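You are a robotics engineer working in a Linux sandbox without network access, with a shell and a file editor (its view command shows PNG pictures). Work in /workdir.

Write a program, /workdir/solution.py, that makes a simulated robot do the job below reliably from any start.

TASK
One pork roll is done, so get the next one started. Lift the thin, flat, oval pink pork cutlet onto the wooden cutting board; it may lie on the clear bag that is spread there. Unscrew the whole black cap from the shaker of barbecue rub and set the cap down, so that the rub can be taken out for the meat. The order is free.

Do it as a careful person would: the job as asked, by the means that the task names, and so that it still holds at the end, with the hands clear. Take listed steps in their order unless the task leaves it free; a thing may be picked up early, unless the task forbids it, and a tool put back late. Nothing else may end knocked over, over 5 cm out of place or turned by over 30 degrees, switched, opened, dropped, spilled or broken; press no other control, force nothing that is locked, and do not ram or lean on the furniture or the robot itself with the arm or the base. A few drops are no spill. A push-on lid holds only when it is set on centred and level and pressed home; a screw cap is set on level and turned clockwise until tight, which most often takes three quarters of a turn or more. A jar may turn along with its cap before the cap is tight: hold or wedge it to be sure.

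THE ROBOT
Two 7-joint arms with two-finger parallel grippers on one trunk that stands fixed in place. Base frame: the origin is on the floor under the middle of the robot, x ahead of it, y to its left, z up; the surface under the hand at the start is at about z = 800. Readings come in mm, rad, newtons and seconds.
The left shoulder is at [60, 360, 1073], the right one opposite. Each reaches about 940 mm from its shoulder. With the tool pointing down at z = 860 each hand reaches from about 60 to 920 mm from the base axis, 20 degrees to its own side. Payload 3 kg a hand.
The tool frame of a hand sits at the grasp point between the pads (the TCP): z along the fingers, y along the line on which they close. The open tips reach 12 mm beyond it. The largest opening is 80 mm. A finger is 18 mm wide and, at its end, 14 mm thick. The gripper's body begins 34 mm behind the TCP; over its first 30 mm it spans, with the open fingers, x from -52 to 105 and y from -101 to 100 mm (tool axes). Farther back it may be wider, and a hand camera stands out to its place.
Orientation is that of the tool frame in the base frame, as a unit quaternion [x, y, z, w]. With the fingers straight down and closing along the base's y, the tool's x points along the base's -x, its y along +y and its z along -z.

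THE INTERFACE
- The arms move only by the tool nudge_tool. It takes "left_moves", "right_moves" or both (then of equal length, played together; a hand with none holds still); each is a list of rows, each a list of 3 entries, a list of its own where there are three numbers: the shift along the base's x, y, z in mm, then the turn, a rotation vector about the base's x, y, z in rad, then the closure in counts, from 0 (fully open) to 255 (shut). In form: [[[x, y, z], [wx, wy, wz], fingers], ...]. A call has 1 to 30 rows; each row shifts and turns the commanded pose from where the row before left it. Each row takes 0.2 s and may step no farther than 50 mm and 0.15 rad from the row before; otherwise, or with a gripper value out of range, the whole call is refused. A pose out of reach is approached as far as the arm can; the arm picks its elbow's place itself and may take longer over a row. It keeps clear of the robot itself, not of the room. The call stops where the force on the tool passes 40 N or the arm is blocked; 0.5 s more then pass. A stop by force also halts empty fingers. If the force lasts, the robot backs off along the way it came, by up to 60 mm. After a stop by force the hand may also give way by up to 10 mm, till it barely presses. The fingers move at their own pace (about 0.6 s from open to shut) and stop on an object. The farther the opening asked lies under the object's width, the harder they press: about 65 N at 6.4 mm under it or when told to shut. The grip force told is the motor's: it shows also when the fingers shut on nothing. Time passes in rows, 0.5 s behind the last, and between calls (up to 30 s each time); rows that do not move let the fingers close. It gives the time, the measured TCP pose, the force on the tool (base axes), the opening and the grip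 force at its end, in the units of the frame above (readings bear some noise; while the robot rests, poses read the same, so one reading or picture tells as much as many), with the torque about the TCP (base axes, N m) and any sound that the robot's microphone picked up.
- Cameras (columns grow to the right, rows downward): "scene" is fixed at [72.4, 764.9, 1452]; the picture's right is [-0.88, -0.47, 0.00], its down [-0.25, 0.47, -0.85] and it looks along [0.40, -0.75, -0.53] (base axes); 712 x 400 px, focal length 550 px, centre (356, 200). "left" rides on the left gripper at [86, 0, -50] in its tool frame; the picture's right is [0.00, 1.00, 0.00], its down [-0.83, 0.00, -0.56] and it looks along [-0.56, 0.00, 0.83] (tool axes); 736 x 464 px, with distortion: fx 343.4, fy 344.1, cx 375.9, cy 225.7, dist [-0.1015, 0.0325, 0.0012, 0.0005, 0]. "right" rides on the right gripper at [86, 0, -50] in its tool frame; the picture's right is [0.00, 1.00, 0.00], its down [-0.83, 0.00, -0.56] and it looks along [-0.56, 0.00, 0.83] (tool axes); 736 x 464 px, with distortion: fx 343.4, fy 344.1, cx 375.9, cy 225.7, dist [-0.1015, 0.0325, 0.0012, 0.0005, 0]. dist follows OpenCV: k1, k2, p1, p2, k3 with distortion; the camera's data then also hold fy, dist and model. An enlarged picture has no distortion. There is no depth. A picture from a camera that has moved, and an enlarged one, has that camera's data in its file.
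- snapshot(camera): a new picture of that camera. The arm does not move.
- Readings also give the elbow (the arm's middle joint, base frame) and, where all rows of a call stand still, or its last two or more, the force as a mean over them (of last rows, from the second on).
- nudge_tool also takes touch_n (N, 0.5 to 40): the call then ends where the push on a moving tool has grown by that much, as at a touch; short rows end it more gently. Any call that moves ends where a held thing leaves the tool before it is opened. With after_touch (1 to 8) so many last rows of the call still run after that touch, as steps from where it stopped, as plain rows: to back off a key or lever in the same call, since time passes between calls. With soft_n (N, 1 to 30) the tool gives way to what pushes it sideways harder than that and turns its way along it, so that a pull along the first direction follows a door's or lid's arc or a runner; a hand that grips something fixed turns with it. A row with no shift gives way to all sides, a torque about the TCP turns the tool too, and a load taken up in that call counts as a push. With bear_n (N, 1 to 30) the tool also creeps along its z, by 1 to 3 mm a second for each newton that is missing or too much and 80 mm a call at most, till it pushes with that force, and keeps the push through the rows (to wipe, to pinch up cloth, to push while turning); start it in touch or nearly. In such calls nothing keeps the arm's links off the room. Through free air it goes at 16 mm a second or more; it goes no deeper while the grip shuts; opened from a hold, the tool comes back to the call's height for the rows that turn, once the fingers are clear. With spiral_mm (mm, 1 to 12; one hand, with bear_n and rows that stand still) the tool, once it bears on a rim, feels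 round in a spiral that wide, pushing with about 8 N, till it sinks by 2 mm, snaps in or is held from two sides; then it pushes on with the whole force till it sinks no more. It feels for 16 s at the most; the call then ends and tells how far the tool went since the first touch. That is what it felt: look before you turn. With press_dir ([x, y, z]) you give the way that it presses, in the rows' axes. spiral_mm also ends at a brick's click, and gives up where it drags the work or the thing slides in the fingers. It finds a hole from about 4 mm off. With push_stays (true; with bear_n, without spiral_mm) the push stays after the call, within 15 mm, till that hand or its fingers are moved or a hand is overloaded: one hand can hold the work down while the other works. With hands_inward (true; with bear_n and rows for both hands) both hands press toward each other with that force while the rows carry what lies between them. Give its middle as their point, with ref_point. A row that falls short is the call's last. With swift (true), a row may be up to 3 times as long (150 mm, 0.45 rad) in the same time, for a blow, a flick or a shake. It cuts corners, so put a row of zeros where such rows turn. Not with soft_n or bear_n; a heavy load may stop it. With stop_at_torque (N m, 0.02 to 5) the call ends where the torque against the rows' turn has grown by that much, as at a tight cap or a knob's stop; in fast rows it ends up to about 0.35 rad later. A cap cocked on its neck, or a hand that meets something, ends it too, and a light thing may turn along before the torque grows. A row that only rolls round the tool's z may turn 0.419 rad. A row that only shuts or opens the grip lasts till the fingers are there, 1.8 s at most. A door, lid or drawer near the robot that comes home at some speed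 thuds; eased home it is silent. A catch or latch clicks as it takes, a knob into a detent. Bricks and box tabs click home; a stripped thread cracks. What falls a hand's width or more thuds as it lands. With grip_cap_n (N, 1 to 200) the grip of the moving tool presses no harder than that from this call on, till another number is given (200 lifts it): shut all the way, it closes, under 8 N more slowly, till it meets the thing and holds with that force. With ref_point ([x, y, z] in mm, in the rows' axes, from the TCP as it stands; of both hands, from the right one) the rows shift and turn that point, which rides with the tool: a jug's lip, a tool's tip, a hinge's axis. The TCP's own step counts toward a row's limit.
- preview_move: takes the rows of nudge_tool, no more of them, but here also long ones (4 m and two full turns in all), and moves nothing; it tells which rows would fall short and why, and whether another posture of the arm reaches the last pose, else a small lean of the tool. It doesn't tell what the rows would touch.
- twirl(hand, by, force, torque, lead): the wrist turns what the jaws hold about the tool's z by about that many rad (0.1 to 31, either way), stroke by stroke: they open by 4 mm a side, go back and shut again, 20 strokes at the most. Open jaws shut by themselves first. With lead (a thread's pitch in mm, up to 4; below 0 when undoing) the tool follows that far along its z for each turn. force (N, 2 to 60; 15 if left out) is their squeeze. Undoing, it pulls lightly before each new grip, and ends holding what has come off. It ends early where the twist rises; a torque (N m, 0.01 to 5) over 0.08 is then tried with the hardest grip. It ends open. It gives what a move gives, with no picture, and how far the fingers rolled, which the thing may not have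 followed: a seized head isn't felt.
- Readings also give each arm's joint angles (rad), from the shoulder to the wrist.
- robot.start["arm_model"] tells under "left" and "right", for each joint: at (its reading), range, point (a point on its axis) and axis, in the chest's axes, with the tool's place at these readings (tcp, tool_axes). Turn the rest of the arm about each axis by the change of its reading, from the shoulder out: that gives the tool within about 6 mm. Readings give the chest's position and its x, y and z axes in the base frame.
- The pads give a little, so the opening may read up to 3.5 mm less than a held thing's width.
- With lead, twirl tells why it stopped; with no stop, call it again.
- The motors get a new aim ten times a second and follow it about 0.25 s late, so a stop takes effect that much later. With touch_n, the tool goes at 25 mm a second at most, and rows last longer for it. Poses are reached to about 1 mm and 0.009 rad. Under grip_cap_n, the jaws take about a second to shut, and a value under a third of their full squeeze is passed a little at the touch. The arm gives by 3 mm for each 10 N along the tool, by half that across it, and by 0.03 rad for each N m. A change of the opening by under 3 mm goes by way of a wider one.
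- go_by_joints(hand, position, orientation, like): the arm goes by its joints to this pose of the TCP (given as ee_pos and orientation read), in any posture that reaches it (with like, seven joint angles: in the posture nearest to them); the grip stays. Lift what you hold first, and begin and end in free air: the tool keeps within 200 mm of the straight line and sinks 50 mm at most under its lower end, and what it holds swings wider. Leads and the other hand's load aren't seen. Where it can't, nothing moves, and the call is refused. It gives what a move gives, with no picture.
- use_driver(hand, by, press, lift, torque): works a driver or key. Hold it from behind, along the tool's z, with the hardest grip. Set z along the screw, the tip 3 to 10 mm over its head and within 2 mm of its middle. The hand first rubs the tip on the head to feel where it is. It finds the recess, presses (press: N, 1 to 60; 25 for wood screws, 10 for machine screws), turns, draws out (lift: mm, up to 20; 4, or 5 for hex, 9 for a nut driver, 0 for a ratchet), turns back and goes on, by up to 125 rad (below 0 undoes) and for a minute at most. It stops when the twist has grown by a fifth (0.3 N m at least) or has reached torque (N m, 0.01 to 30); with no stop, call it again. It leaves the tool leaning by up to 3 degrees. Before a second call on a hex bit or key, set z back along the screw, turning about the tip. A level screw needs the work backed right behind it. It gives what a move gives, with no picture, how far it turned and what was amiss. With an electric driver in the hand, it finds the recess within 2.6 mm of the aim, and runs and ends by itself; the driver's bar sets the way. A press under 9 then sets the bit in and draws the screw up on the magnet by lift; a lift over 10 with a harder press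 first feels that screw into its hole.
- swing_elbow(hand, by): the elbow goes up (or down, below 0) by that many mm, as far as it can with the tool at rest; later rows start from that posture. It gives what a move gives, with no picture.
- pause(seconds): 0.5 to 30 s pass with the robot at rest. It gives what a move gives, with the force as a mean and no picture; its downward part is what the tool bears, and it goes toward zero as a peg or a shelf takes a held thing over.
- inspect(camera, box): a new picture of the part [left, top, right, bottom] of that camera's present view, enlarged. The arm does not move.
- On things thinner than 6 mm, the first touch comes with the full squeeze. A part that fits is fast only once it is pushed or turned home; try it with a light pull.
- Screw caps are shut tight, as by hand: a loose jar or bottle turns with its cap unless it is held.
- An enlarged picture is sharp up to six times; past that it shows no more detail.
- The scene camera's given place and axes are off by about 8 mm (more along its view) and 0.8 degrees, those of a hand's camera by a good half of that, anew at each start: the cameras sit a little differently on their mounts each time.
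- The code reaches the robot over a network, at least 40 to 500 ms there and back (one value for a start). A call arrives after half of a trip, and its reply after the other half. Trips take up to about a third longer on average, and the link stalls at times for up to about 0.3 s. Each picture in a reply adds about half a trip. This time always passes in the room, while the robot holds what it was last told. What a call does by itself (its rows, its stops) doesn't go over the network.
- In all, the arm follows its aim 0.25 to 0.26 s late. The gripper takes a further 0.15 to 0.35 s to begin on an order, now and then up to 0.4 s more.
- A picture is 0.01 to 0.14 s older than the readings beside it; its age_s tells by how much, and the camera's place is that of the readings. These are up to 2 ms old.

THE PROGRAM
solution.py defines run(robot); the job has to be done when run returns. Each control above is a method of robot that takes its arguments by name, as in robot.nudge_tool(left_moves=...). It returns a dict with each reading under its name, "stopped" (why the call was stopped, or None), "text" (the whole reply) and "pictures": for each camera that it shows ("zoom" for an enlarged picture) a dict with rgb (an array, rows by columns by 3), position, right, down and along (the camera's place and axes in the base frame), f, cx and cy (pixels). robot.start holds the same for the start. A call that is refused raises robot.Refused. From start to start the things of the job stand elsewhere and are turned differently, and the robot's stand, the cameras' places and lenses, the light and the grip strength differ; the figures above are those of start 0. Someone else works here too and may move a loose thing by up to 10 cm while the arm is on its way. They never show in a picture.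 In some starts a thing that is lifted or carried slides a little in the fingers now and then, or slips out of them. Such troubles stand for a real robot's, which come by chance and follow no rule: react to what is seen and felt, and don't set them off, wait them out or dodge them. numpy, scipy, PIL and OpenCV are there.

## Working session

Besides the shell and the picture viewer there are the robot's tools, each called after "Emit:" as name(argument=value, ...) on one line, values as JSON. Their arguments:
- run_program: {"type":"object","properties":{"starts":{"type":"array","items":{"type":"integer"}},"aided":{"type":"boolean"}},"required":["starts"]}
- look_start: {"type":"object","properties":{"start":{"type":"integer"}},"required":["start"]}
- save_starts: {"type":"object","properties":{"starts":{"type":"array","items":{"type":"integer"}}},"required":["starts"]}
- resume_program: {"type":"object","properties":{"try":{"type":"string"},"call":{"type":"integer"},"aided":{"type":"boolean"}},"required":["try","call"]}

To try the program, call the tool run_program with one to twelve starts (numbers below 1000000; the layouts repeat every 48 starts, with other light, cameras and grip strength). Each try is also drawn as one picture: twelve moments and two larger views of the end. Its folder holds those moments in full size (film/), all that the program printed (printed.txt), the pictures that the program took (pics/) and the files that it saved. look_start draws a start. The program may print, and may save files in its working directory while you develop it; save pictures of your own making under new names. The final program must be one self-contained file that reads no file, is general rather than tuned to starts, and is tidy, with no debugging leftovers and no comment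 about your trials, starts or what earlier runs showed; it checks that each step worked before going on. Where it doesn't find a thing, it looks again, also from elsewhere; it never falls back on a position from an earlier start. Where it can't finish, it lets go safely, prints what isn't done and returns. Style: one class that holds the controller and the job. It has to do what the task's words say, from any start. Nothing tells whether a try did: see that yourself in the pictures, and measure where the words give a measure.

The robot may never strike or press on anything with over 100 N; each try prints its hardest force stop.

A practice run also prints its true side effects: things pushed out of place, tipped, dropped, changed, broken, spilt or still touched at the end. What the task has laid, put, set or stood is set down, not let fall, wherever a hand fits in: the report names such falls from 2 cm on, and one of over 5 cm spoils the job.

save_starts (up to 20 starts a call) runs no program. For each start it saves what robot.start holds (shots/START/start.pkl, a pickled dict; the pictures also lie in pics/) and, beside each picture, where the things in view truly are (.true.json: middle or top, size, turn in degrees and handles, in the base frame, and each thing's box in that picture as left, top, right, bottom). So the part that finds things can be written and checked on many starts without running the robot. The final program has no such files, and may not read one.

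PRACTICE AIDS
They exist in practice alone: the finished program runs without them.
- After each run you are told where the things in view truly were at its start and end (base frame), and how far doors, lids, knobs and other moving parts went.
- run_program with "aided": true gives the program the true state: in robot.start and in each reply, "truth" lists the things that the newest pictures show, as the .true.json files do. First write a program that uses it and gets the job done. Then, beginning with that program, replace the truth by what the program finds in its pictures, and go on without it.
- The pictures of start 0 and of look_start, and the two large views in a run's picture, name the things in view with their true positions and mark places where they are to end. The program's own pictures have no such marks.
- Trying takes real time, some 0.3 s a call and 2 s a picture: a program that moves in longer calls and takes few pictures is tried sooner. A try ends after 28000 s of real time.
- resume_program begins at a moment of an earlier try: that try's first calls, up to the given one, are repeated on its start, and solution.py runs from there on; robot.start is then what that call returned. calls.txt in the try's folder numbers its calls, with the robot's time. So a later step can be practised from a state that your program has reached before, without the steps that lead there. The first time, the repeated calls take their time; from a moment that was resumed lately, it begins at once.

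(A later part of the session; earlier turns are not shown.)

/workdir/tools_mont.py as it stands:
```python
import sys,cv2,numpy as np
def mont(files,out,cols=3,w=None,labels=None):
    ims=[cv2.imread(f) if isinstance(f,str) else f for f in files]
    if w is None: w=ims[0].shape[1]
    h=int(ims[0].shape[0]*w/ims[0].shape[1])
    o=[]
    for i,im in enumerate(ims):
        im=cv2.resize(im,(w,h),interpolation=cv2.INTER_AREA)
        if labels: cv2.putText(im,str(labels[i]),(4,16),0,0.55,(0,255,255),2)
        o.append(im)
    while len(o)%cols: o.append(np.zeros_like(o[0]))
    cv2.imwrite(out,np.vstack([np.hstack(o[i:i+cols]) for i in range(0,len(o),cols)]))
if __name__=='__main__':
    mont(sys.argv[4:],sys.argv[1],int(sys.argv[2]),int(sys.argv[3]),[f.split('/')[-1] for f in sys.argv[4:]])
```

```bash
cd /workdir && wc -l solution.py && sed -n 1,420p solution.py
```

```text
776 solution.py
"""Lay the pork cutlet on the cutting board; unscrew the rub shaker's cap and set it down.

Lengths are in mm, angles in rad, places in the base frame. A hand's attitude is a yaw about the
vertical and a pitch: 0 with the fingers straight down, a right angle with the fingers level and
the camera on top. Things are found in the pictures of the two hand cameras.
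"""
import cv2
import numpy as np
from scipy.spatial.transform import Rotation

SIDE = {"left": 1, "right": -1}
OTHER = {"left": "right", "right": "left"}
OPEN = 80.0
NONE = [0.0, 0.0, 0.0]
REACH = (295.0, 795.0)                  # of a hand that points down, from its shoulder
ELBOW_OUT = np.array([0.4, 0.6, 0.2, 2.3, 1.6, 1.3, 0.3])       # left arm with a level hand
MIRROR = np.array([-1, 1, -1, 1, -1, 1, -1])

TABLE = 800.0
HOVER = 1050.0                          # the fingers pass over everything on the table
BOARD_SIZE = np.array([538.0, 386.0])
BOARD_TOP = TABLE + 20
CUTLET_SIZE = np.array([100.0, 150.0])
CUTLET_WEIGHT = 0.9                     # N
CARRY = BOARD_TOP + 66                  # the cutlet's drooping rim clears the board
PINCH_OPENING = 55.0
CAP_RADIUS = 27.5
CAP_FOOT = TABLE + 113                  # the cap's lower rim, on the shaker
CAP_GRIP = 22.0                         # the TCP over that rim
HOLD = TABLE + 58                       # where the shaker's body is held
HOLD_PITCH = np.radians(83)
STROKE = 1.1                            # the most that a hand can turn over the holding hand
THREAD_RISE = 0.52                      # of the cap in one stroke
GIVE = np.array([0.25, 0.25, 0.45])     # of the two arms together, in mm for each N

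CELL = 2.0                              # the table seen from above, cell by cell
MAP = np.float32(np.mgrid[100:1100:CELL, -700:900:CELL].transpose(1, 2, 0))

# Places of the left and of the right hand, and their pitch, from which the table is looked over.
STATIONS = [((400, 200, 1250), (400, -200, 1250), 0.38), ((400, 430, 1250), (400, 30, 1250), 0.38)]
FAR_STATIONS = [((600, 450, 1250), (580, 0, 1250), 0.25)]
SPARE_STATIONS = [((480, 80, 1200), (460, -340, 1200), 0.3), ((480, 600, 1200), (480, 150, 1200), 0.3)]


def unit(angle):
    return np.stack([np.cos(angle), np.sin(angle)], -1)


def bearing(vector):
    return np.arctan2(vector[..., 1], vector[..., 0])


def length(vector):
    return np.linalg.norm(vector, axis=-1)


def at(place, height):
    return np.array([place[0], place[1], height], float)


def ramp(value, zero, one):
    return np.clip((value - zero) / (one - zero), 0.0, 1.0)


def attitude(yaw, pitch):
    return Rotation.from_euler("ZY", [yaw, pitch + np.pi])


def box_gap(points, centre, yaw, low, high):
    """Distance of points from a turned rectangle, below 0 inside it."""
    local = (points - centre) @ np.array([unit(yaw), unit(yaw + np.pi / 2)]).T
    beyond = np.maximum(np.array(low) - local, local - np.array(high))
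    return length(np.maximum(beyond, 0)) + np.minimum(beyond.max(-1), 0)


def hand_gap(points, place, yaw):
    """Distance, seen from above, of points from a hand that points down at a place."""
    return np.minimum(box_gap(points, place, yaw, (-32, -102), (32, 102)),
                      box_gap(points, place, yaw, (-112, -45), (55, 60)))


def circle(centre, radius):
    return centre + radius * unit(np.linspace(0, 2 * np.pi, 16))


def disc(width):
    return cv2.getStructuringElement(cv2.MORPH_ELLIPSE, (int(width / CELL) | 1,) * 2)


def room(free):
    """Distance from each cell of the map to the nearest one that is not free."""
    return CELL * cv2.distanceTransform(np.uint8(free), cv2.DIST_L2, 5)


def read(cells, places):
    index = np.clip(np.round((places - MAP[0, 0]) / CELL).astype(int), 0, np.array(cells.shape) - 1)
    return cells[index[..., 0], index[..., 1]]


def sample(view, places, height):
    """The colours that a view shows at places of a given height, and which of them it sees."""
    shape = places.shape[:-1]
    points = np.concatenate([places, np.broadcast_to(height, shape)[..., None]], -1)
    rays = np.float32(points - view["position"]) @ np.float32([view["right"], view["down"], view["along"]]).T
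    depth = np.maximum(rays[..., 2], 1)
    x, y = rays[..., 0] / depth, rays[..., 1] / depth
    k1, k2, p1, p2 = np.float32(view["dist"][:4])
    r2 = np.minimum(x * x + y * y, 4)
    gain = 1 + k1 * r2 + k2 * r2 * r2
    u = view["cx"] + view["f"] * (x * gain + 2 * p1 * x * y + p2 * (r2 + 2 * x * x))
    v = view["cy"] + view["fy"] * (y * gain + 2 * p2 * x * y + p1 * (r2 + 2 * y * y))
    rows, columns = view["colour"].shape[:2]
    half_gap = view["opening"] / 200
    fingers = (y > 0.24) & (abs(x) > half_gap - 0.12) & (abs(x) < half_gap + 1.3 * y)
    seen = (depth > 1) & (u > 0) & (u < columns - 1) & (v > 0) & (v < rows - 1) & ~fingers
    colour = cv2.remap(view["colour"], np.float32(u).reshape(shape[0], -1), np.float32(v).reshape(shape[0], -1),
                       cv2.INTER_LINEAR, borderMode=cv2.BORDER_REPLICATE)
    return colour.reshape(*shape, 3), seen


def share(views, height, test):
    """For each cell of the map, the share of the views that see it in which its colour passes a test."""
    passed, count = 0.0, 1e-6
    for view in views:
        colour, seen = sample(view, MAP, height)
        passed, count = passed + test(cv2.GaussianBlur(colour, (0, 0), 0.8)) * seen, count + seen
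    return np.float32(passed / count)


def pinkness(colour):
    """Near 0 for grey, white, wood and any mix of them."""
    return (0.47 * colour[..., 0] + 0.37 * colour[..., 2]) / colour[..., 1] - 0.87


def is_table(colour):
    light = colour.mean(-1)
    return (abs(light - 1.05) < 0.35) & (np.ptp(colour, axis=-1) < 0.085 * light)


def is_black(colour):
    """Black plastic, also where it has a bluish sheen."""
    red, green, blue = np.moveaxis(colour, -1, 0)
    return (np.ptp(colour, axis=-1) < 0.22) & ((green < 0.62) | (green < 0.9) & (blue > 1.08 * green))


def is_wood(colour):
    red, green, blue = np.moveaxis(colour, -1, 0)
    return (red > 1.55 * blue) & (green > 0.6 * red) & (green > 0.6)


def is_wood_or_bag(colour):
    red, green, blue = np.moveaxis(colour, -1, 0)
    glare = colour.min(-1) > 1.5
    return glare | (abs(pinkness(colour) - 0.012) < 0.045) & (red > 0.97 * blue) & (red > 0.95) & (green > 0.55 * red)


def things_on(bare, shaker):
    """Points of the things around the shaker, and of what was not seen."""
    taken = cv2.morphologyEx(np.uint8(~bare), cv2.MORPH_OPEN, disc(10)) > 0
    taken &= (length(MAP - shaker) > 50) & (MAP[..., 0] > shaker[0] - 20)
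    return MAP[::3, ::3][taken[::3, ::3]]


def find_cutlet(views, board):
    """The pale pink patch that is most like the cutlet: its middle, long axis and outline."""
    best = None
    for view in views:
        height = np.where(board["inside"] > 0, BOARD_TOP, TABLE) + 8
        colour, seen = sample(view, MAP, height)
        colour = cv2.GaussianBlur(colour, (0, 0), 0.8)
        pink = pinkness(colour)
        for level in (0.025, 0.045, 0.06, 0.075):
            mask = cv2.morphologyEx(np.uint8(seen & (pink > level) & (colour[..., 1] > 0.85)), cv2.MORPH_CLOSE, disc(8))
            mask = cv2.morphologyEx(mask, cv2.MORPH_OPEN, disc(6))
            for contour in cv2.findContours(mask, cv2.RETR_EXTERNAL, cv2.CHAIN_APPROX_SIMPLE)[0]:
                area = cv2.contourArea(contour)
                if not 3500 < area * CELL ** 2 < 16000:
                    continue
                patch = cv2.drawContours(np.zeros_like(mask), [contour], 0, 1, -1)
                whole = seen[cv2.dilate(patch, disc(10)) > patch].mean()
                patch = patch > 0
                spread, axes = np.linalg.eigh(np.cov(MAP[patch].T))
                tone = np.percentile(pink[patch], 85)
                score = (np.exp(-np.sum(np.log(4 * np.sqrt(spread) / CUTLET_SIZE) ** 2) / 0.5)
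                         * ramp(area / cv2.contourArea(cv2.convexHull(contour)), 0.65, 0.95) * ramp(whole, 0.75, 1.0)
                         * ramp(tone, 0.19, 0.15) * ramp(tone, 0.055, 0.07))
                if score > (best["score"] if best else 0.3):
                    middle = MAP[patch].mean(0).astype(float)
                    best = dict(score=score, place=middle, axis=bearing(axes[:, 1]), patch=patch)
    return best


def find_board(views):
    """The board's rectangle, fitted to the edges of the wood, and the free room on it."""
    wood = share(views, BOARD_TOP, is_wood)[::2, ::2]
    cells = 2 * CELL * np.mgrid[-90:91, -90:91].transpose(1, 2, 0)
    best = (0.0, None, None)
    for yaw in np.radians(np.arange(-90, 90, 2)):
        gap = box_gap(cells, 0, yaw, -BOARD_SIZE / 2, BOARD_SIZE / 2)
        edges = -np.sign(gap) * (abs(gap) < 16)
        pattern = edges / (edges > 0).sum() + 0.5 * (gap < 0) / (gap < 0).sum()
        fit = cv2.filter2D(wood, -1, np.float32(pattern), borderType=cv2.BORDER_CONSTANT)
        if fit.max() > best[0]:
            best = (fit.max(), MAP[::2, ::2].reshape(-1, 2)[fit.argmax()], yaw)
    score, middle, yaw = best
    if score < 0.2:
        return None
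    inside = -box_gap(MAP, middle, yaw, -BOARD_SIZE / 2, BOARD_SIZE / 2)
    taken = cv2.morphologyEx(np.uint8(share(views, BOARD_TOP, is_wood_or_bag) < 0.5), cv2.MORPH_OPEN, disc(10))
    return dict(score=score, middle=middle, yaw=yaw, inside=inside, room=np.minimum(room(taken == 0), inside))


def find_shaker(views):
    """The place where the views show a black wall over a tan shoulder and a foot of orange rub."""
    places = MAP[20:320:2, 50:-50:2]
    front = np.linspace(-1.05, 1.05, 7)
    sharp, tolerant = 0.0, 0.0
    for view in views:
        facing = bearing(np.float32(view["position"][:2]) - places)[..., None]

        def ring(radius, angles, height):
            return sample(view, places[..., None, :] + radius * unit(facing + np.float32(angles)), height)

        wall, wall_seen = ring(CAP_RADIUS, front, CAP_FOOT + 11)
        top, _ = ring(CAP_RADIUS - 8, front + np.pi, CAP_FOOT + 23)
        shoulder, _ = ring(CAP_RADIUS, front, CAP_FOOT - 10)
        foot, foot_seen = ring(CAP_RADIUS - 2, front, TABLE + 10)
        beside, _ = ring(CAP_RADIUS + 10, [-1.5, -0.8, 0.0, 0.8, 1.5], TABLE)
        score = ((ramp(wall.mean(-1), 0.65, 0.4) * wall_seen).mean(-1) * ramp(top[..., 0], 1.1, 0.8).mean(-1)
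                 * (ramp(shoulder[..., 0], 0.6, 0.9) * ramp(shoulder[..., 0] / shoulder[..., 2], 1.0, 1.15)).mean(-1)
                 * (ramp(foot[..., 0] / foot[..., 2], 1.2, 1.5) * ramp(foot[..., 0], 0.6, 0.9) * foot_seen).mean(-1)
                 * ramp(beside[..., 0] / beside[..., 2], 1.5, 1.2).mean(-1) ** 2)
        sharp = sharp + cv2.GaussianBlur(np.float32(score), (0, 0), 1.5)
        tolerant = tolerant + cv2.dilate(np.float32(score), disc(14))
    index = (tolerant + sharp).argmax()
    return places.reshape(-1, 2)[index].astype(float) if tolerant.flat[index] > 0.35 else None


def fit_cap(view, place):
    """The middle of the cap on a shaker near a place, from the near half of its lower rim; None if it is not there."""
    normals = unit(bearing(view["position"][:2] - place) + np.linspace(-1.48, 1.48, 35))
    for reach, step, gap in ((30, 1.5, 2.0), (2.5, 0.25, 0.8)):
        places = place + np.mgrid[-reach:reach + step:step, -reach:reach + step:step].reshape(2, -1).T
        (inner, seen), (outer, _), (beyond, _) = (
            sample(view, places[:, None] + (CAP_RADIUS + out) * normals, CAP_FOOT) for out in (-gap, gap, 2 * gap))
        inner, outer = inner.mean(-1), outer.mean(-1)
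        edge = ramp(outer / inner, 1.1, 1.8) * ramp(inner, 0.8, 0.5) * seen
        # The cap's upper rim is an edge too, but has the black wall beyond it.
        index = (edge * (1 + 2 * ramp(beyond.max(-1), 0.4, 0.7)) + np.clip(outer - inner, 0, 0.6)).mean(-1).argmax()
        place = places[index]
    return place if edge[index].mean() > 0.52 else None


def is_open(view, shaker):
    """Whether the shaker shows its tan mouth, with nothing of the black cap."""
    colour, _ = sample(view, MAP[length(MAP - shaker) < 24][None], CAP_FOOT + 20)
    return np.mean((colour[..., 0] < 1.05 * colour[..., 2]) & (colour.mean(-1) < 0.95)) < 0.2


def find_loose_cap(views, region):
    """The middle of a dark patch of the cap's size that lies by itself in a region of the map."""
    dark = share(views, TABLE + 14, is_black)
    distance = CELL * length(np.mgrid[-28:29, -28:29].T)
    inner, outer = distance < CAP_RADIUS, (distance > 42) & (distance < 55)
    fit = cv2.filter2D(dark, -1, np.float32(inner / inner.sum() - outer / outer.sum()))
    fit = cv2.GaussianBlur(fit, (0, 0), 1.5) * region
    return MAP.reshape(-1, 2)[fit.argmax()].astype(float) if fit.max() > 0.5 else None


class PorkPrep:
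    """Drives the two arms through the job. A step that cannot be finished raises RuntimeError."""

    def __init__(self, robot):
        self.robot = robot
        self.state = dict(robot.start)
        self.model = robot.start["arm_model"]
        self.opening = {hand: OPEN for hand in SIDE}
        self.upright = {hand: robot.start[hand + "_joint angles"] for hand in SIDE}
        self.cast = {}
        self.shaker = None
        self.meat_places = []

    # Readings and moves

    def call(self, control, **arguments):
        reply = getattr(self.robot, control)(**arguments)
        self.state.update(reply)
        return reply

    def position(self, hand):
        return np.array(self.state[hand + "_ee_pos"], float)

    def width(self, hand):
        return self.state[hand + "_gripper_width"]

    def shoulder(self, hand):
        return np.add(self.model[hand]["point"][0], self.state["chest position"])[:2]

    def reach(self, hand, place):
        """How far a place is inside the ring that the hand reaches when it points down."""
        distance = length(place - self.shoulder(hand))
        return np.minimum(distance - REACH[0], REACH[1] - distance)

    def twist(self, hand, place, yaw):
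        """How far the wrist is from the middle of its range at this yaw."""
        middle = bearing(np.asarray(place)[:2] - self.shoulder(hand)) - SIDE[hand] * np.pi / 4
        return (yaw - middle + np.pi) % (2 * np.pi) - np.pi

    def angles(self, hand):
        """The hand's yaw and pitch."""
        _, closing, fingers = Rotation.from_quat(self.state[hand + "_orientation"]).as_matrix().T
        yaw = bearing(closing) - np.pi / 2
        return yaw, np.arctan2(-fingers[:2] @ unit(yaw), -fingers[2])

    def row(self, hand, shift=NONE, turn=NONE):
        return [[float(v) for v in shift], [float(v) for v in turn], round(255 * (1 - self.opening[hand] / OPEN))]

    def play(self, hand, rows, **options):
        """Runs rows; gives the reason if they were stopped."""
        for first in range(0, len(rows), 30):
            stopped = self.call("nudge_tool", **{hand + "_moves": rows[first:first + 30]}, **options)["stopped"]
            if stopped:
                return stopped
        return None

    def grip(self, hand, opening, rows=1, **options):
        self.opening[hand] = opening
        return self.play(hand, [self.row(hand)] * rows, **options)

    def move(self, hand, goal, yaw=None, pitch=0.0, step=45.0, **options):
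        """Goes straight to a goal, turning to an attitude if one is given; gives the reason if stopped."""
        start = self.position(hand)
        first = last = np.array(self.angles(hand))
        if yaw is not None:
            swing = bearing(goal[:2] - self.shoulder(hand)) - bearing(start[:2] - self.shoulder(hand))
            last = np.array([first[0] + swing + self.twist(hand, goal, yaw) - self.twist(hand, start, first[0]), pitch])
        count = int(max(length(goal - start) / step, length(last - first) / 0.13)) + 1
        poses = [attitude(*angles) for angles in np.linspace(first, last, count + 1)]
        if yaw is not None:
            poses[0] = Rotation.from_quat(self.state[hand + "_orientation"])
        turns = [(after * before.inv()).as_rotvec() for before, after in zip(poses, poses[1:])]
        return self.play(hand, [self.row(hand, (goal - start) / count, turn) for turn in turns], **options)

    def go(self, hand, goal, yaw=None, pitch=0.0, **options):
        """A move through free air, which has to arrive."""
        goal = np.array(goal, float)
        stopped = self.move(hand, goal, yaw, pitch, **options)
        if not stopped and length(self.position(hand) - goal) > 4:
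            stopped = self.move(hand, goal, yaw, pitch, **options)
        if stopped or length(self.position(hand) - goal) > 10:
            raise RuntimeError(f"the {hand} hand did not get to {goal.round()} ({stopped or 'out of reach'})")

    def rise(self, hand, height=HOVER):
        if self.position(hand)[2] < height - 5:
            self.go(hand, at(self.position(hand), height))

    def swing(self, hand, goal, yaw, pitch, joints):
        """Changes the arm's posture, high over the table."""
        self.call("go_by_joints", hand=hand, position=[float(v) for v in goal],
                  orientation=attitude(yaw, pitch).as_quat().tolist(), like=[float(v) for v in joints])

    def park(self, hand):
        """Takes the hand up and out to its own side, pointing down."""
        self.rise(hand)
        goal = (400, 520 * SIDE[hand], 1220)
        if self.angles(hand)[1] > 1:
            self.swing(hand, goal, 0.0, 0.0, self.upright[hand])
        else:
            self.go(hand, goal, 0.0)

    def force(self, hand):
        """The mean force on the hand when it last stood still."""
        return np.array(self.state[hand + "_mean force"], float)

    # The arm's model

    def chain(self, hand, joints):
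        """The TCP, the tool's axes, and each joint's place and axis at given joint angles."""
        model = self.model[hand]
        turns = Rotation.from_rotvec(np.array(model["axis"]) * (joints - model["at"])[:, None]).as_matrix()
        rotation, shift, points, axes = np.eye(3), np.array(self.state["chest position"]), [], []
        for turn, point, axis in zip(turns, np.array(model["point"]), np.array(model["axis"])):
            points.append(rotation @ point + shift)
            axes.append(rotation @ axis)
            shift = shift + rotation @ (point - turn @ point)
            rotation = rotation @ turn
        tcp, tool = rotation @ model["tcp"] + shift, rotation @ np.array(model["tool_axes"]).T
        return tcp, tool, np.array(points), np.array(axes)

    def posture(self, hand, goal, yaw, pitch, joints):
        """Joint angles near the given ones for a pose, and their margin to the limits (0 if there are none)."""
        low, high = np.array(self.model[hand]["range"]).T
        wanted = attitude(yaw, pitch).as_matrix()
        for _ in range(60):
            tcp, rotation, points, axes = self.chain(hand, joints)
            error = np.r_[(goal - tcp) / 300, Rotation.from_matrix(wanted @ rotation.T).as_rotvec()]
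            if length(error) < 2e-3:
                return joints, np.minimum(joints - low, high - joints).min()
            jacobian = np.vstack([np.cross(axes, tcp - points).T / 300, axes.T])
            change = jacobian.T @ np.linalg.solve(jacobian @ jacobian.T + 1e-3 * np.eye(6), error)
            joints = np.clip(joints + change * min(1, 0.5 / abs(change).max()), low, high)
        return joints, 0.0

    # Looking

    def look(self, hand):
        """A picture from a hand's camera, its colours scaled so that the table reads 1, 1, 1."""
        view = dict(self.call("snapshot", camera=hand)["pictures"][hand], opening=self.width(hand))
        view["position"] = np.array(view["position"], float)
        view["colour"] = cv2.GaussianBlur(np.float32(view["rgb"]) + 2, (0, 0), 0.7)
        colour, seen = sample(view, MAP[70:260:3, ::3], TABLE)
        light = colour[seen].mean(-1)
        tint = colour[seen] / light[:, None]
        grey = (light > 50) & (light < 205)
        if hand not in self.cast:
            self.cast[hand] = np.median(tint[grey & (np.ptp(tint, axis=1) < 0.25)], 0)
        grey &= abs(tint - self.cast[hand]).max(1) < 0.035
        view["colour"] /= np.float32(self.cast[hand] * (np.median(light[grey]) if grey.sum() > 50 else 120))
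        return view
```

```bash
cd /workdir && sed -n 420,780p solution.py
```

```text
    def survey(self, stations):
        """Pictures of the table from both hands at each of the stations."""
        views = []
        for hand in SIDE:
            self.rise(hand)
        for left, right, pitch in stations:
            goals = {"left": left, "right": right}
            for hand in sorted(SIDE, key=lambda h: SIDE[h] * (self.position(h)[1] - goals[h][1])):
                self.go(hand, goals[hand], 0.0, pitch)
            views += [self.look(hand) for hand in SIDE]
        return views

    def search(self, name, find, views):
        """Finds a thing in the views, adding views from elsewhere until it shows."""
        found = find(views)
        for station in SPARE_STATIONS + STATIONS + FAR_STATIONS:
            if found is not None:
                break
            views += self.survey([station])
            found = find(views[-4:])
        if found is None:
            raise RuntimeError(f"the {name} was not found")
        return found

    # The cutlet

    def move_cutlet(self):
        close = []
        while True:
            views = self.survey(STATIONS + FAR_STATIONS)
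            board = self.search("cutting board", find_board, views)
            cutlet = find_cutlet(close, board) or self.search("cutlet", lambda some: find_cutlet(some, board), views)
            if board["inside"][cutlet["patch"]].min() > 5:
                return
            if len(self.meat_places) == 8:
                raise RuntimeError("it could not be picked up and carried")
            self.meat_places.append(cutlet["place"])
            self.shaker = find_shaker(views + close)
            hand, spot, yaw = self.plan_carry(cutlet, board)
            self.park(OTHER[hand])
            place = self.approach(hand, cutlet["place"], yaw, board)
            if place is not None and self.pinch(hand, place, board):
                self.carry(hand, spot, HOVER if self.shaker_between(place, spot, yaw) else CARRY)
            self.grip(hand, PINCH_OPENING)
            self.rise(hand)
            self.grip(hand, OPEN)
            close = [self.look(hand)]

    def shaker_gap(self, place, yaw):
        """The room between the shaker and a hand that points down at a place."""
        return np.inf if self.shaker is None else np.min(hand_gap(self.shaker, place, yaw)) - CAP_RADIUS

    def shaker_between(self, place, spot, yaw):
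        """Whether the hand or the cutlet would brush the shaker on a low, straight way."""
        way = np.linspace(place, spot, 30)[2:]
        return self.shaker is not None and (self.shaker_gap(way, yaw) < 12
                                            or length(way - self.shaker).min() < CAP_RADIUS + CUTLET_SIZE[1] / 2)

    def plan_carry(self, cutlet, board):
        """The hand, a free spot on the board, and a yaw that keeps the hand off the shaker."""
        place = cutlet["place"]
        plans = []
        for hand in SIDE:
            distance = length(MAP - self.shoulder(hand))
            merit = np.minimum(board["room"], 110) - 0.15 * distance - 1000 * (self.reach(hand, MAP) < 0)
            spot = MAP.reshape(-1, 2)[merit.argmax()].astype(float)
            if read(board["room"], spot) < 55 or self.reach(hand, place) < 0:
                continue
            for turn in np.radians(np.arange(0, 360, 10)):
                yaw = cutlet["axis"] + turn
                twist = max(abs(self.twist(hand, place, yaw)), abs(self.twist(hand, spot, yaw)))
                gap = self.shaker_gap(place, yaw)
                if twist < 2.6 and gap > 12:
                    cost = (60 * abs(np.sin(turn)) + 4 * max(0, 35 - gap) + 150 * self.shaker_between(place, spot, yaw)
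                            + 5 * twist - merit.max())
                    plans.append((cost, hand, spot, yaw))
        if not plans:
            raise RuntimeError("no hand can take it to a free place on the board")
        return min(plans, key=lambda plan: plan[0])[1:]

    def approach(self, hand, place, yaw, board):
        """Comes down over the cutlet, looking on the way; gives its place, or None if things have moved."""
        for height in (HOVER, TABLE + 200, TABLE + 135):
            self.go(hand, at(place, height), yaw)
            views = [self.look(hand)]
            shaker, cutlet = find_shaker(views), find_cutlet(views, board)
            if shaker is not None:
                self.shaker = shaker
            if cutlet is None or length(cutlet["place"] - place) > 25 or self.shaker_gap(cutlet["place"], yaw) < 5:
                return None
            place = cutlet["place"]
        return place

    def pinch(self, hand, place, board):
        """Presses on the cutlet's middle, gathers a fold and lifts it; tells whether it came along."""
        base = BOARD_TOP if read(board["inside"], place) > -45 else TABLE
        self.opening[hand] = PINCH_OPENING
        if self.move(hand, at(place, base + 42), step=5, touch_n=4):
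            return False
        self.move(hand, at(place, TABLE + 10), step=3, touch_n=3)
        self.grip(hand, PINCH_OPENING, 3, bear_n=30)
        for _ in range(3):
            self.grip(hand, 0, 4, bear_n=30, grip_cap_n=25)
            if self.width(hand) < 1.6:
                break
        if not self.move(hand, at(place, CARRY + 10), step=10) and self.holds_cutlet(hand):
            return True
        self.move(hand, at(place, base + 26), step=4, touch_n=3)
        return False

    def holds_cutlet(self, hand):
        """Whether the hand bears the cutlet's weight."""
        self.call("pause", seconds=3)
        return -self.force(hand)[2] > CUTLET_WEIGHT / 2

    def carry(self, hand, spot, height):
        """Takes the cutlet over the spot and lowers it until it lies; ends early if it slips out."""
        here = self.position(hand)
        for goal in (at(here, height), at(spot, height), at(spot, CARRY)):
            if length(goal - self.position(hand)) > 5 and self.move(hand, goal, step=25):
                return
        self.move(hand, at(spot, BOARD_TOP + 20), step=5, touch_n=4)

    # The cap

    def remove_cap(self):
        blocked = []
        for _ in range(5):
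            views = self.survey(STATIONS)
            shaker = self.search("shaker", find_shaker, views)
            bare = share(views, TABLE, is_table) > 0.3
            holder, heading, joints = self.plan_hold(shaker, bare, blocked)
            try:
                shaker = self.hold_shaker(holder, shaker, heading, joints)
            except (RuntimeError, self.robot.Refused):
                shaker = None
                blocked.append(heading)
            if shaker is not None:
                break
            self.park(OTHER[holder])
            self.release_shaker(holder)
        else:
            raise RuntimeError("the shaker could not be taken hold of")
        turner = OTHER[holder]
        spot, yaw = self.plan_set_down(turner, shaker, heading, bare)
        for attempt in range(4):
            self.unscrew(turner, shaker, heading, maybe_loose=attempt > 0)
            placed = self.set_cap_down(turner, spot, yaw)
            self.go(turner, at(shaker, HOVER), heading)
            if is_open(self.look(turner), shaker):
                break
        else:
            raise RuntimeError("the cap is still on the shaker")
        self.park(turner)
        self.release_shaker(holder)
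        if not placed and not any(self.fetch_cap(shaker, bare) for _ in range(3)):
            raise RuntimeError("the cap slipped out of the fingers and could not be set down again")

    def hold_place(self, shaker, heading, back=0.0, height=HOLD):
        """The holding hand's TCP; the heading points from the shaker to its wrist."""
        return at(shaker + (back + 3) * unit(heading), height)

    def plan_hold(self, shaker, bare, blocked):
        """The hand that holds the shaker, and from where: over bare table, with room in both arms' joints."""
        points = things_on(bare, shaker)
        plans = []
        for holder, side in SIDE.items():
            turner = OTHER[holder]
            for heading in side * np.radians(np.arange(25, 125, 7.5)):
                if self.reach(turner, shaker) < 0 or abs(self.twist(turner, shaker, heading)) > 2.2:
                    continue
                seed = ELBOW_OUT if side > 0 else ELBOW_OUT * MIRROR
                low, margin = self.posture(holder, self.hold_place(shaker, heading), heading, HOLD_PITCH, seed)
                ready = self.hold_place(shaker, heading, 150, HOVER)
                high, spare = self.posture(holder, ready, heading, HOLD_PITCH, low)
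                wrist = self.chain(holder, low)[2][4]
                if min(margin, spare) < 0.08 or wrist[2] < TABLE + 75:
                    continue
                gap = min(box_gap(points, shaker, heading, (0, -55), (290, 55)).min(),
                          box_gap(points, shaker, heading, (35, -102), (150, 102)).min(),
                          length(points - wrist[:2] - 25 * unit(heading)).min() - 80)
                tried = sum(abs(heading - other) < 0.3 for other in blocked)
                plans.append((min(gap, 30) + 100 * min(margin, spare, 0.5) - 40 * tried, holder, heading, high))
        if not plans:
            raise RuntimeError("the two hands cannot both reach the shaker")
        return max(plans, key=lambda plan: plan[0])[1:]

    def hold_shaker(self, holder, shaker, heading, joints):
        """Grips the shaker from the side while the other hand watches; gives its place, or None if it has moved."""
        turner = OTHER[holder]
        self.park(turner)
        self.swing(holder, self.hold_place(shaker, heading, 150, HOVER), heading, HOLD_PITCH, joints)
        # Seen from opposite sides, the errors of the camera's mount cancel.
        twist = self.twist(turner, shaker, heading)
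        middle = heading - twist + np.clip(twist, -1, 1)
        sightings = []
        for yaw in (middle - np.pi / 2, middle + np.pi / 2, heading):
            self.go(turner, at(shaker, HOVER), yaw)
            sightings.append(fit_cap(self.look(turner), shaker))
        if any(place is None or length(place - sightings[0]) > 28 for place in sightings):
            return None
        shaker = (sightings[0] + sightings[1]) / 2
        error = sightings[2] - shaker
        for back, height, options in ((70, HOLD + 110, {}), (45, HOLD + 25, {"step": 25}), (45, HOLD, {"touch_n": 6}),
                                      (0, HOLD, {"touch_n": 6})):
            if self.move(holder, self.hold_place(shaker, heading, back, height), **options):
                return None
            place = fit_cap(self.look(turner), shaker + error)
            if place is None or length(place - error - shaker) > 5:
                return None
        self.grip(holder, 0, grip_cap_n=200)
        place = fit_cap(self.look(turner), shaker + error)
        return place - error if place is not None and self.spans_shaker(holder) else None

    def spans_shaker(self, hand):
        """Whether the fingers are as far apart as the shaker and its cap are wide."""
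        return abs(self.width(hand) - 2 * CAP_RADIUS) < 7

    def unscrew(self, turner, shaker, heading, maybe_loose):
        """Turns the cap stroke by stroke until a light pull meets nothing, and lifts it off the neck."""
        self.go(turner, at(shaker, CAP_FOOT + 70), heading - STROKE / 2, step=25)
        self.go(turner, at(shaker, CAP_FOOT + CAP_GRIP), step=10, touch_n=8)
        for stroke in range(1, 13):
            self.grip(turner, 0, grip_cap_n=200)
            if not self.spans_shaker(turner):
                raise RuntimeError("the fingers did not close on the cap")
            if maybe_loose and stroke == 1 and self.lift_cap(turner):
                return
            self.play(turner, [self.row(turner, (0, 0, THREAD_RISE / 14), (0, 0, STROKE / 14))] * 14)
            if self.lift_cap(turner):
                return
            self.grip(turner, 70)
            sink = CAP_FOOT + CAP_GRIP + THREAD_RISE * min(stroke, 5) - self.position(turner)[2]
            self.play(turner, [self.row(turner, (0, 0, sink / 4), (0, 0, -STROKE / 4))] * 4)
        raise RuntimeError("the cap did not come free")

    def lift_cap(self, hand):
        """Draws the cap up in small steps, giving way sideways; eases off if its thread still holds it."""
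        yielding = np.zeros(3)
        for step in (2, 2, 2, 2, 4, 6, 10):
            self.play(hand, [self.row(hand, at(yielding, step))] + [self.row(hand)] * 3)
            yielding = GIVE * self.force(hand)
            if self.force(hand)[2] < -3 and self.spans_shaker(hand):
                self.play(hand, [self.row(hand, yielding)])
                return False
        return True

    def plan_set_down(self, turner, shaker, heading, bare):
        """A spot of bare table for the cap, and a yaw that keeps the hand off the shaker and its holder."""
        clear = room(bare)
        things = things_on(bare, shaker)
        axes = np.array([unit(heading), unit(heading + np.pi / 2)])
        holder = shaker + np.mgrid[35:300:20, -100:101:20].reshape(2, -1).T @ axes
        obstacles = np.vstack([holder, circle(shaker, 2 * CAP_RADIUS)])
        # The floor looks like the table, which is only sure to come as near as the things that lay on it.
        nearest = min([shaker[0] + 40] + [place[0] - 20 for place in self.meat_places])
        plans = []
        for angle in np.radians(np.arange(0, 360, 15)):
            for distance in (130, 160, 190, 220):
                spot = shaker + distance * unit(angle)
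                if self.reach(turner, spot) < 0 or read(clear, spot) < 40 or spot[0] < nearest:
                    continue
                meat = min([110] + [length(spot - place) for place in self.meat_places])
                merit = min(read(clear, spot), 80) + min(self.reach(turner, spot), 50) + 0.4 * meat - 0.2 * distance
                for yaw in heading + np.radians([0, -30, 30, -60, 60]):
                    if abs(self.twist(turner, spot, yaw)) < 2.6 and hand_gap(obstacles, spot, yaw).min() > 12:
                        gap = hand_gap(things, spot, yaw).min()
                        plans.append((merit + min(gap, 40) - 10 * abs(yaw - heading), spot, yaw))
        if not plans:
            raise RuntimeError("there is no free place to set the cap down")
        return max(plans, key=lambda plan: plan[0])[1:]

    def set_cap_down(self, hand, spot, yaw):
        """Carries the cap to the spot and lowers it until it touches; tells whether it stands there."""
        here = self.position(hand) + (0, 0, 20)
        for goal, turned in ((here, None), (at(spot, here[2]), yaw), (at(spot, TABLE + CAP_GRIP + 22), None)):
            if self.holds_cap(hand) and self.move(hand, goal, turned, step=25) and self.holds_cap(hand):
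                raise RuntimeError("the way to the table was blocked")
        touched = self.holds_cap(hand) and self.move(hand, at(spot, TABLE + 12), step=1.2, touch_n=3)
        placed = touched and self.holds_cap(hand)
        self.grip(hand, OPEN)
        self.rise(hand)
        return bool(placed) and find_loose_cap([self.look(hand)], length(MAP - spot) < 30) is not None

    def holds_cap(self, hand):
        """Whether the shut fingers are kept apart by the cap, whichever way it lies between them."""
        return self.width(hand) > 12

    def fetch_cap(self, shaker, bare):
        """Looks for a cap that has slipped out, picks it up and sets it down; tells whether that worked."""
        region = (room(bare) > 15) & (length(MAP - shaker) < 400)
        cap = self.search("cap", lambda some: find_loose_cap(some, region), self.survey(STATIONS))
        things = things_on(bare, shaker)
        plans = []
        for hand in SIDE:
            for yaw in np.radians(np.arange(0, 360, 10)):
                reach, twist = self.reach(hand, cap), abs(self.twist(hand, cap, yaw))
                if reach > 0 and twist < 2.6 and hand_gap(shaker, cap, yaw) > CAP_RADIUS + 12:
                    plans.append((min(hand_gap(things, cap, yaw).min(), 40) + min(reach, 50) - twist, hand, yaw))
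        if not plans:
            raise RuntimeError("the cap slipped out and lies where no hand fits")
        _, hand, yaw = max(plans)
        self.park(OTHER[hand])
        for height in (HOVER, TABLE + 135):
            self.go(hand, at(cap, height), yaw)
            cap = find_loose_cap([self.look(hand)], length(MAP - cap) < 25)
            if cap is None:
                return False
        if self.move(hand, at(cap, TABLE + CAP_GRIP), step=5, touch_n=4):
            return False
        self.grip(hand, 0, grip_cap_n=30)
        placed = self.set_cap_down(hand, cap, yaw)
        self.park(hand)
        return placed

    def release_shaker(self, holder):
        """Eases the level hand open, draws it back and up, and parks it."""
        if self.opening[holder] == 0:
            self.grip(holder, 0, 2, grip_cap_n=8)
            self.grip(holder, min(self.width(holder) + 5, OPEN), 3)
        self.grip(holder, OPEN)
        back = at(unit(self.angles(holder)[0]), 0)
        if self.position(holder)[2] < HOLD + 60:
            self.go(holder, self.position(holder) + 45 * back + (0, 0, 8), step=15)
            self.go(holder, at(self.position(holder) + 70 * back, HOVER), step=30)
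        self.park(holder)

    # The job

    def let_go(self):
        """Sets down what a hand still carries, opens both hands and takes them clear."""
        for hand in sorted(SIDE, key=lambda h: self.angles(h)[1]):
            try:
                if self.angles(hand)[1] > 1:
                    self.release_shaker(hand)
                    continue
                if self.opening[hand] == 0:
                    self.move(hand, at(self.position(hand), TABLE + 14), step=5, touch_n=3)
                self.grip(hand, OPEN)
                self.park(hand)
            except (RuntimeError, self.robot.Refused) as trouble:
                print(f"The {hand} hand is not clear: {trouble}.")

    def work(self):
        steps = {"laying the cutlet on the board": self.move_cutlet, "taking the cap off": self.remove_cap}
        for name, step in steps.items():
            try:
                step()
                print(f"Done: {name}.")
            except (RuntimeError, self.robot.Refused) as trouble:
                print(f"Not done: {name}; {trouble}.")
                self.let_go()


def run(robot):
    PorkPrep(robot).work()
```

```bash
cd /workdir && python3 tools_mont.py v/a.png 2 700 $(ls runs/028_start47/pics/*.png | tail -2) $(ls runs/028_start7237/pics/*.png | tail -2) $(ls runs/028_start77049/pics/*.png | tail -2); ls runs/028_start31009/pics/*.png; cut -c1-160 runs/028_start31009/calls.txt | sed -n 55,120p
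```

```text
runs/028_start31009/pics/000_left.png
runs/028_start31009/pics/000_right.png
runs/028_start31009/pics/000_scene.png
runs/028_start31009/pics/003_left.png
runs/028_start31009/pics/004_right.png
runs/028_start31009/pics/008_left.png
runs/028_start31009/pics/009_right.png
runs/028_start31009/pics/013_left.png
runs/028_start31009/pics/014_right.png
runs/028_start31009/pics/018_left.png
runs/028_start31009/pics/020_left.png
runs/028_start31009/pics/023_left.png
runs/028_start31009/pics/039_left.png
runs/028_start31009/pics/043_left.png
runs/028_start31009/pics/044_right.png
runs/028_start31009/pics/048_left.png
runs/028_start31009/pics/049_right.png
runs/028_start31009/pics/052_left.png
runs/028_start31009/pics/053_right.png
runs/028_start31009/pics/057_left.png
runs/028_start31009/pics/058_right.png
runs/028_start31009/pics/062_left.png
runs/028_start31009/pics/063_right.png
runs/028_start31009/pics/069_right.png
runs/028_start31009/pics/072_right.png
runs/028_start31009/pics/074_right.png
runs/028_start31009/pics/077_right.png
runs/028_start31009/pics/087_left.png
runs/028_start31009/pics/088_right.png
runs/028_start31009/pics/091_left.png
runs/028_start31009/pics/092_right.png
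runs/028_start31009/pics/098_right.png
runs/028_start31009/pics/100_right.png
runs/028_start31009/pics/103_right.png
runs/028_start31009/pics/105_right.png
runs/028_start31009/pics/107_right.png
runs/028_start31009/pics/109_right.png
runs/028_start31009/pics/111_right.png
runs/028_start31009/pics/114_right.png
runs/028_start31009/pics/166_right.png
runs/028_start31009/pics/169_right.png
55 96.8 s snapshot
56 102.5 s nudge_tool
57 102.6 s snapshot
58 106.8 s nudge_tool
59 106.9 s snapshot
60 108.2 s nudge_tool
61 108.3 s snapshot
62 109.7 s nudge_tool
63 113.9 s nudge_tool
64 114.7 s nudge_tool
65 115.9 s nudge_tool
66 117.9 s go_by_joints
67 120.2 s nudge_tool
68 122.6 s nudge_tool
69 122.7 s snapshot
70 122.9 s snapshot
71 125.6 s nudge_tool
72 128.2 s nudge_tool
73 128.4 s snapshot
74 128.6 s snapshot
75 134.5 s nudge_tool
76 137.0 s go_by_joints
77 141.8 s nudge_tool
78 141.9 s snapshot
79 148.4 s nudge_tool
80 148.6 s snapshot
81 153.0 s nudge_tool
82 153.1 s snapshot
83 154.6 s nudge_tool
84 154.7 s snapshot
85 156.3 s nudge_tool
86 156.4 s snapshot
87 158.2 s nudge_tool
88 158.3 s snapshot
89 160.9 s nudge_tool
90 161.0 s snapshot
91 163.0 s nudge_tool
92 163.2 s snapshot
93 165.1 s nudge_tool
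94 167.7 s nudge_tool
95 169.4 s nudge_tool
96 172.9 s nudge_tool
97 174.3 s nudge_tool
98 175.7 s nudge_tool
99 176.6 s nudge_tool
100 177.8 s nudge_tool
101 179.2 s nudge_tool
102 180.9 s nudge_tool
103 184.4 s nudge_tool
104 185.8 s nudge_tool
105 187.2 s nudge_tool
106 188.1 s nudge_tool
107 189.3 s nudge_tool
108 190.7 s nudge_tool
109 192.4 s nudge_tool
110 195.9 s nudge_tool
111 197.3 s nudge_tool
112 198.7 s nudge_tool
113 199.5 s nudge_tool
114 200.8 s nudge_tool
115 202.2 s nudge_tool
116 204.1 s nudge_tool
117 207.6 s nudge_tool
118 209.0 s nudge_tool
119 210.4 s nudge_tool
120 211.2 s nudge_tool
```

View /workdir/v/a.png

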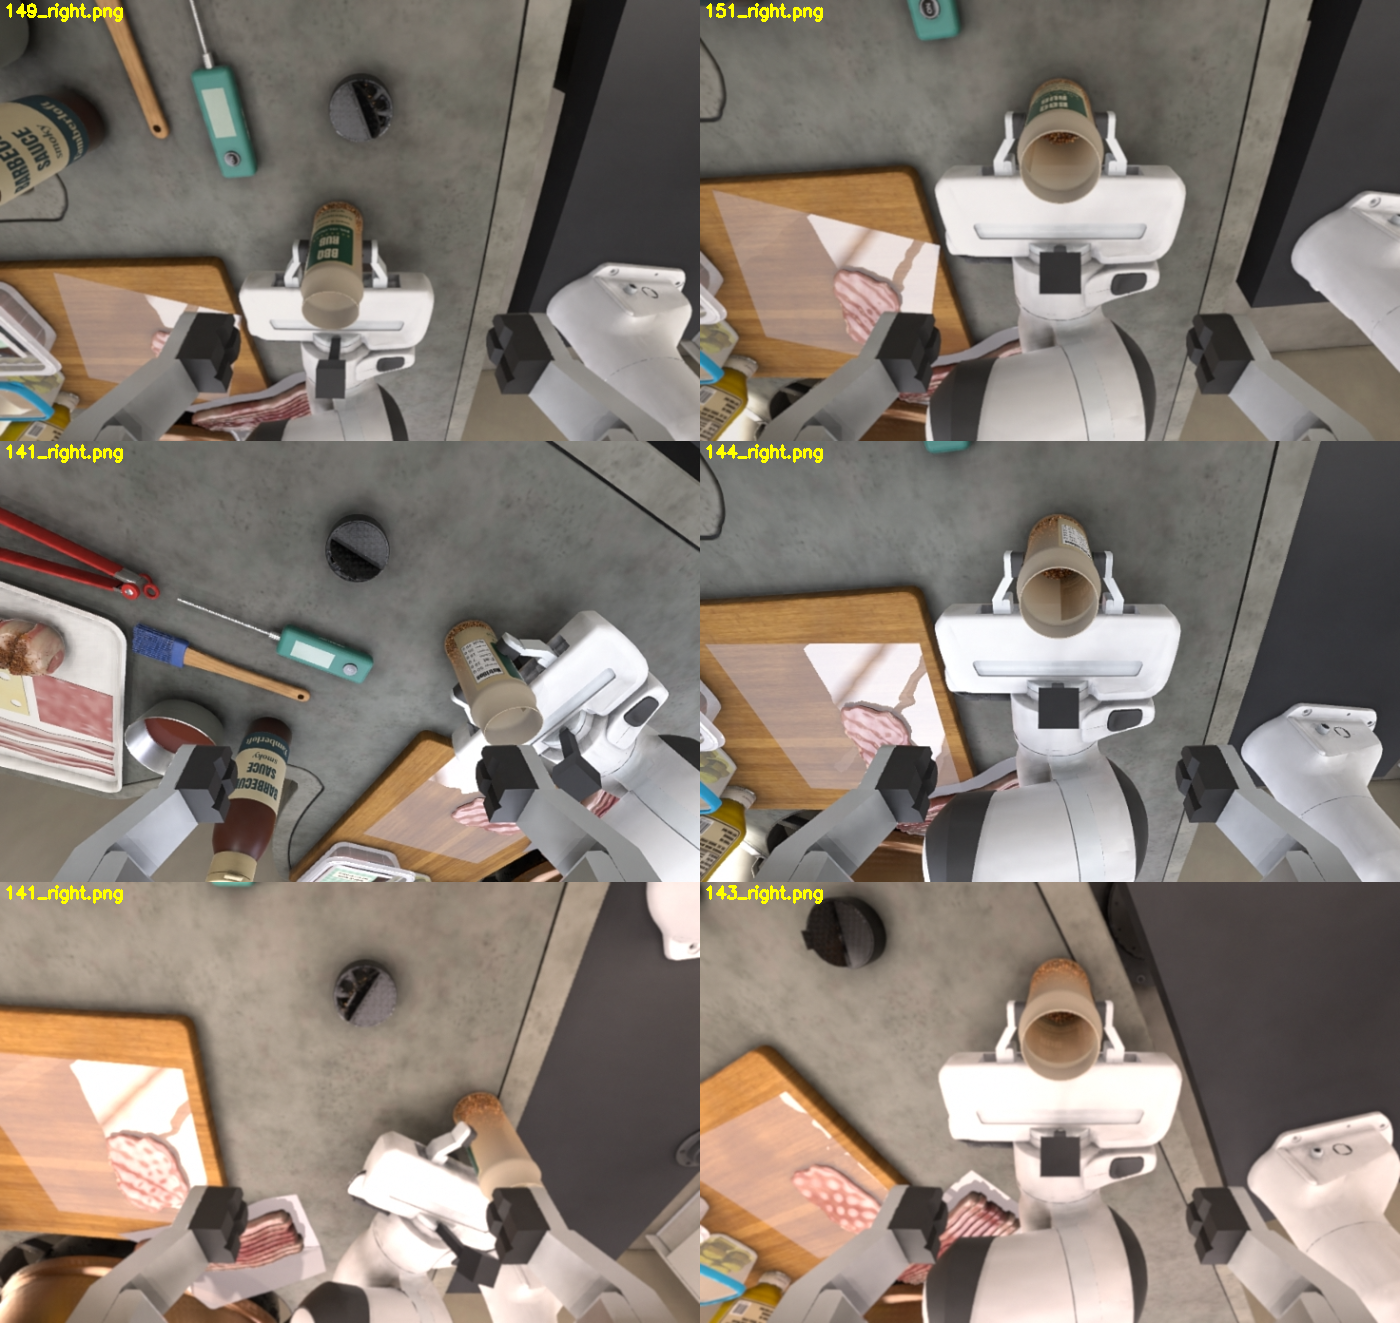

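```bash
cd /workdir && P=runs/028_start31009/pics; python3 tools_mont.py v/a.png 2 736 $P/069_right.png $P/072_right.png $P/074_right.png $P/077_right.png $P/103_right.png $P/105_right.png; cat $P/077_right.json | head -50; ls; ls runs/028_start31009
```

```text
{"position": [138.0, 136.6, 1101.4], "right": [-0.423, 0.9062, -0.0066], "down": [0.7463, 0.3525, 0.5645], "along": [0.5139, 0.2338, -0.8253], "f": 343.4, "cx": 375.9, "cy": 225.7, "fy": 344.1, "dist": [-0.1015, 0.0325, 0.0012, 0.0005, 0], "model": "radial", "age_s": 0.036}build.sh
exp
lib.py
mk7.py
mkvar.py
off.py
pick.py
pics
pv.sh
runs
shots
solution.py
src
start0
summ.py
t1.py
t10.py
t11.py
t12.py
t13.py
t14.py
t15.py
t2.py
t3.py
t4.py
t5.py
t6.py
t7.py
t8.py
t9.py
tools_dump.py
tools_lay.py
tools_mont.py
tools_rect.py
tools_set.py
tr.sh
v
calls.txt
film
film.png
pics
printed.txt
solution.py
```

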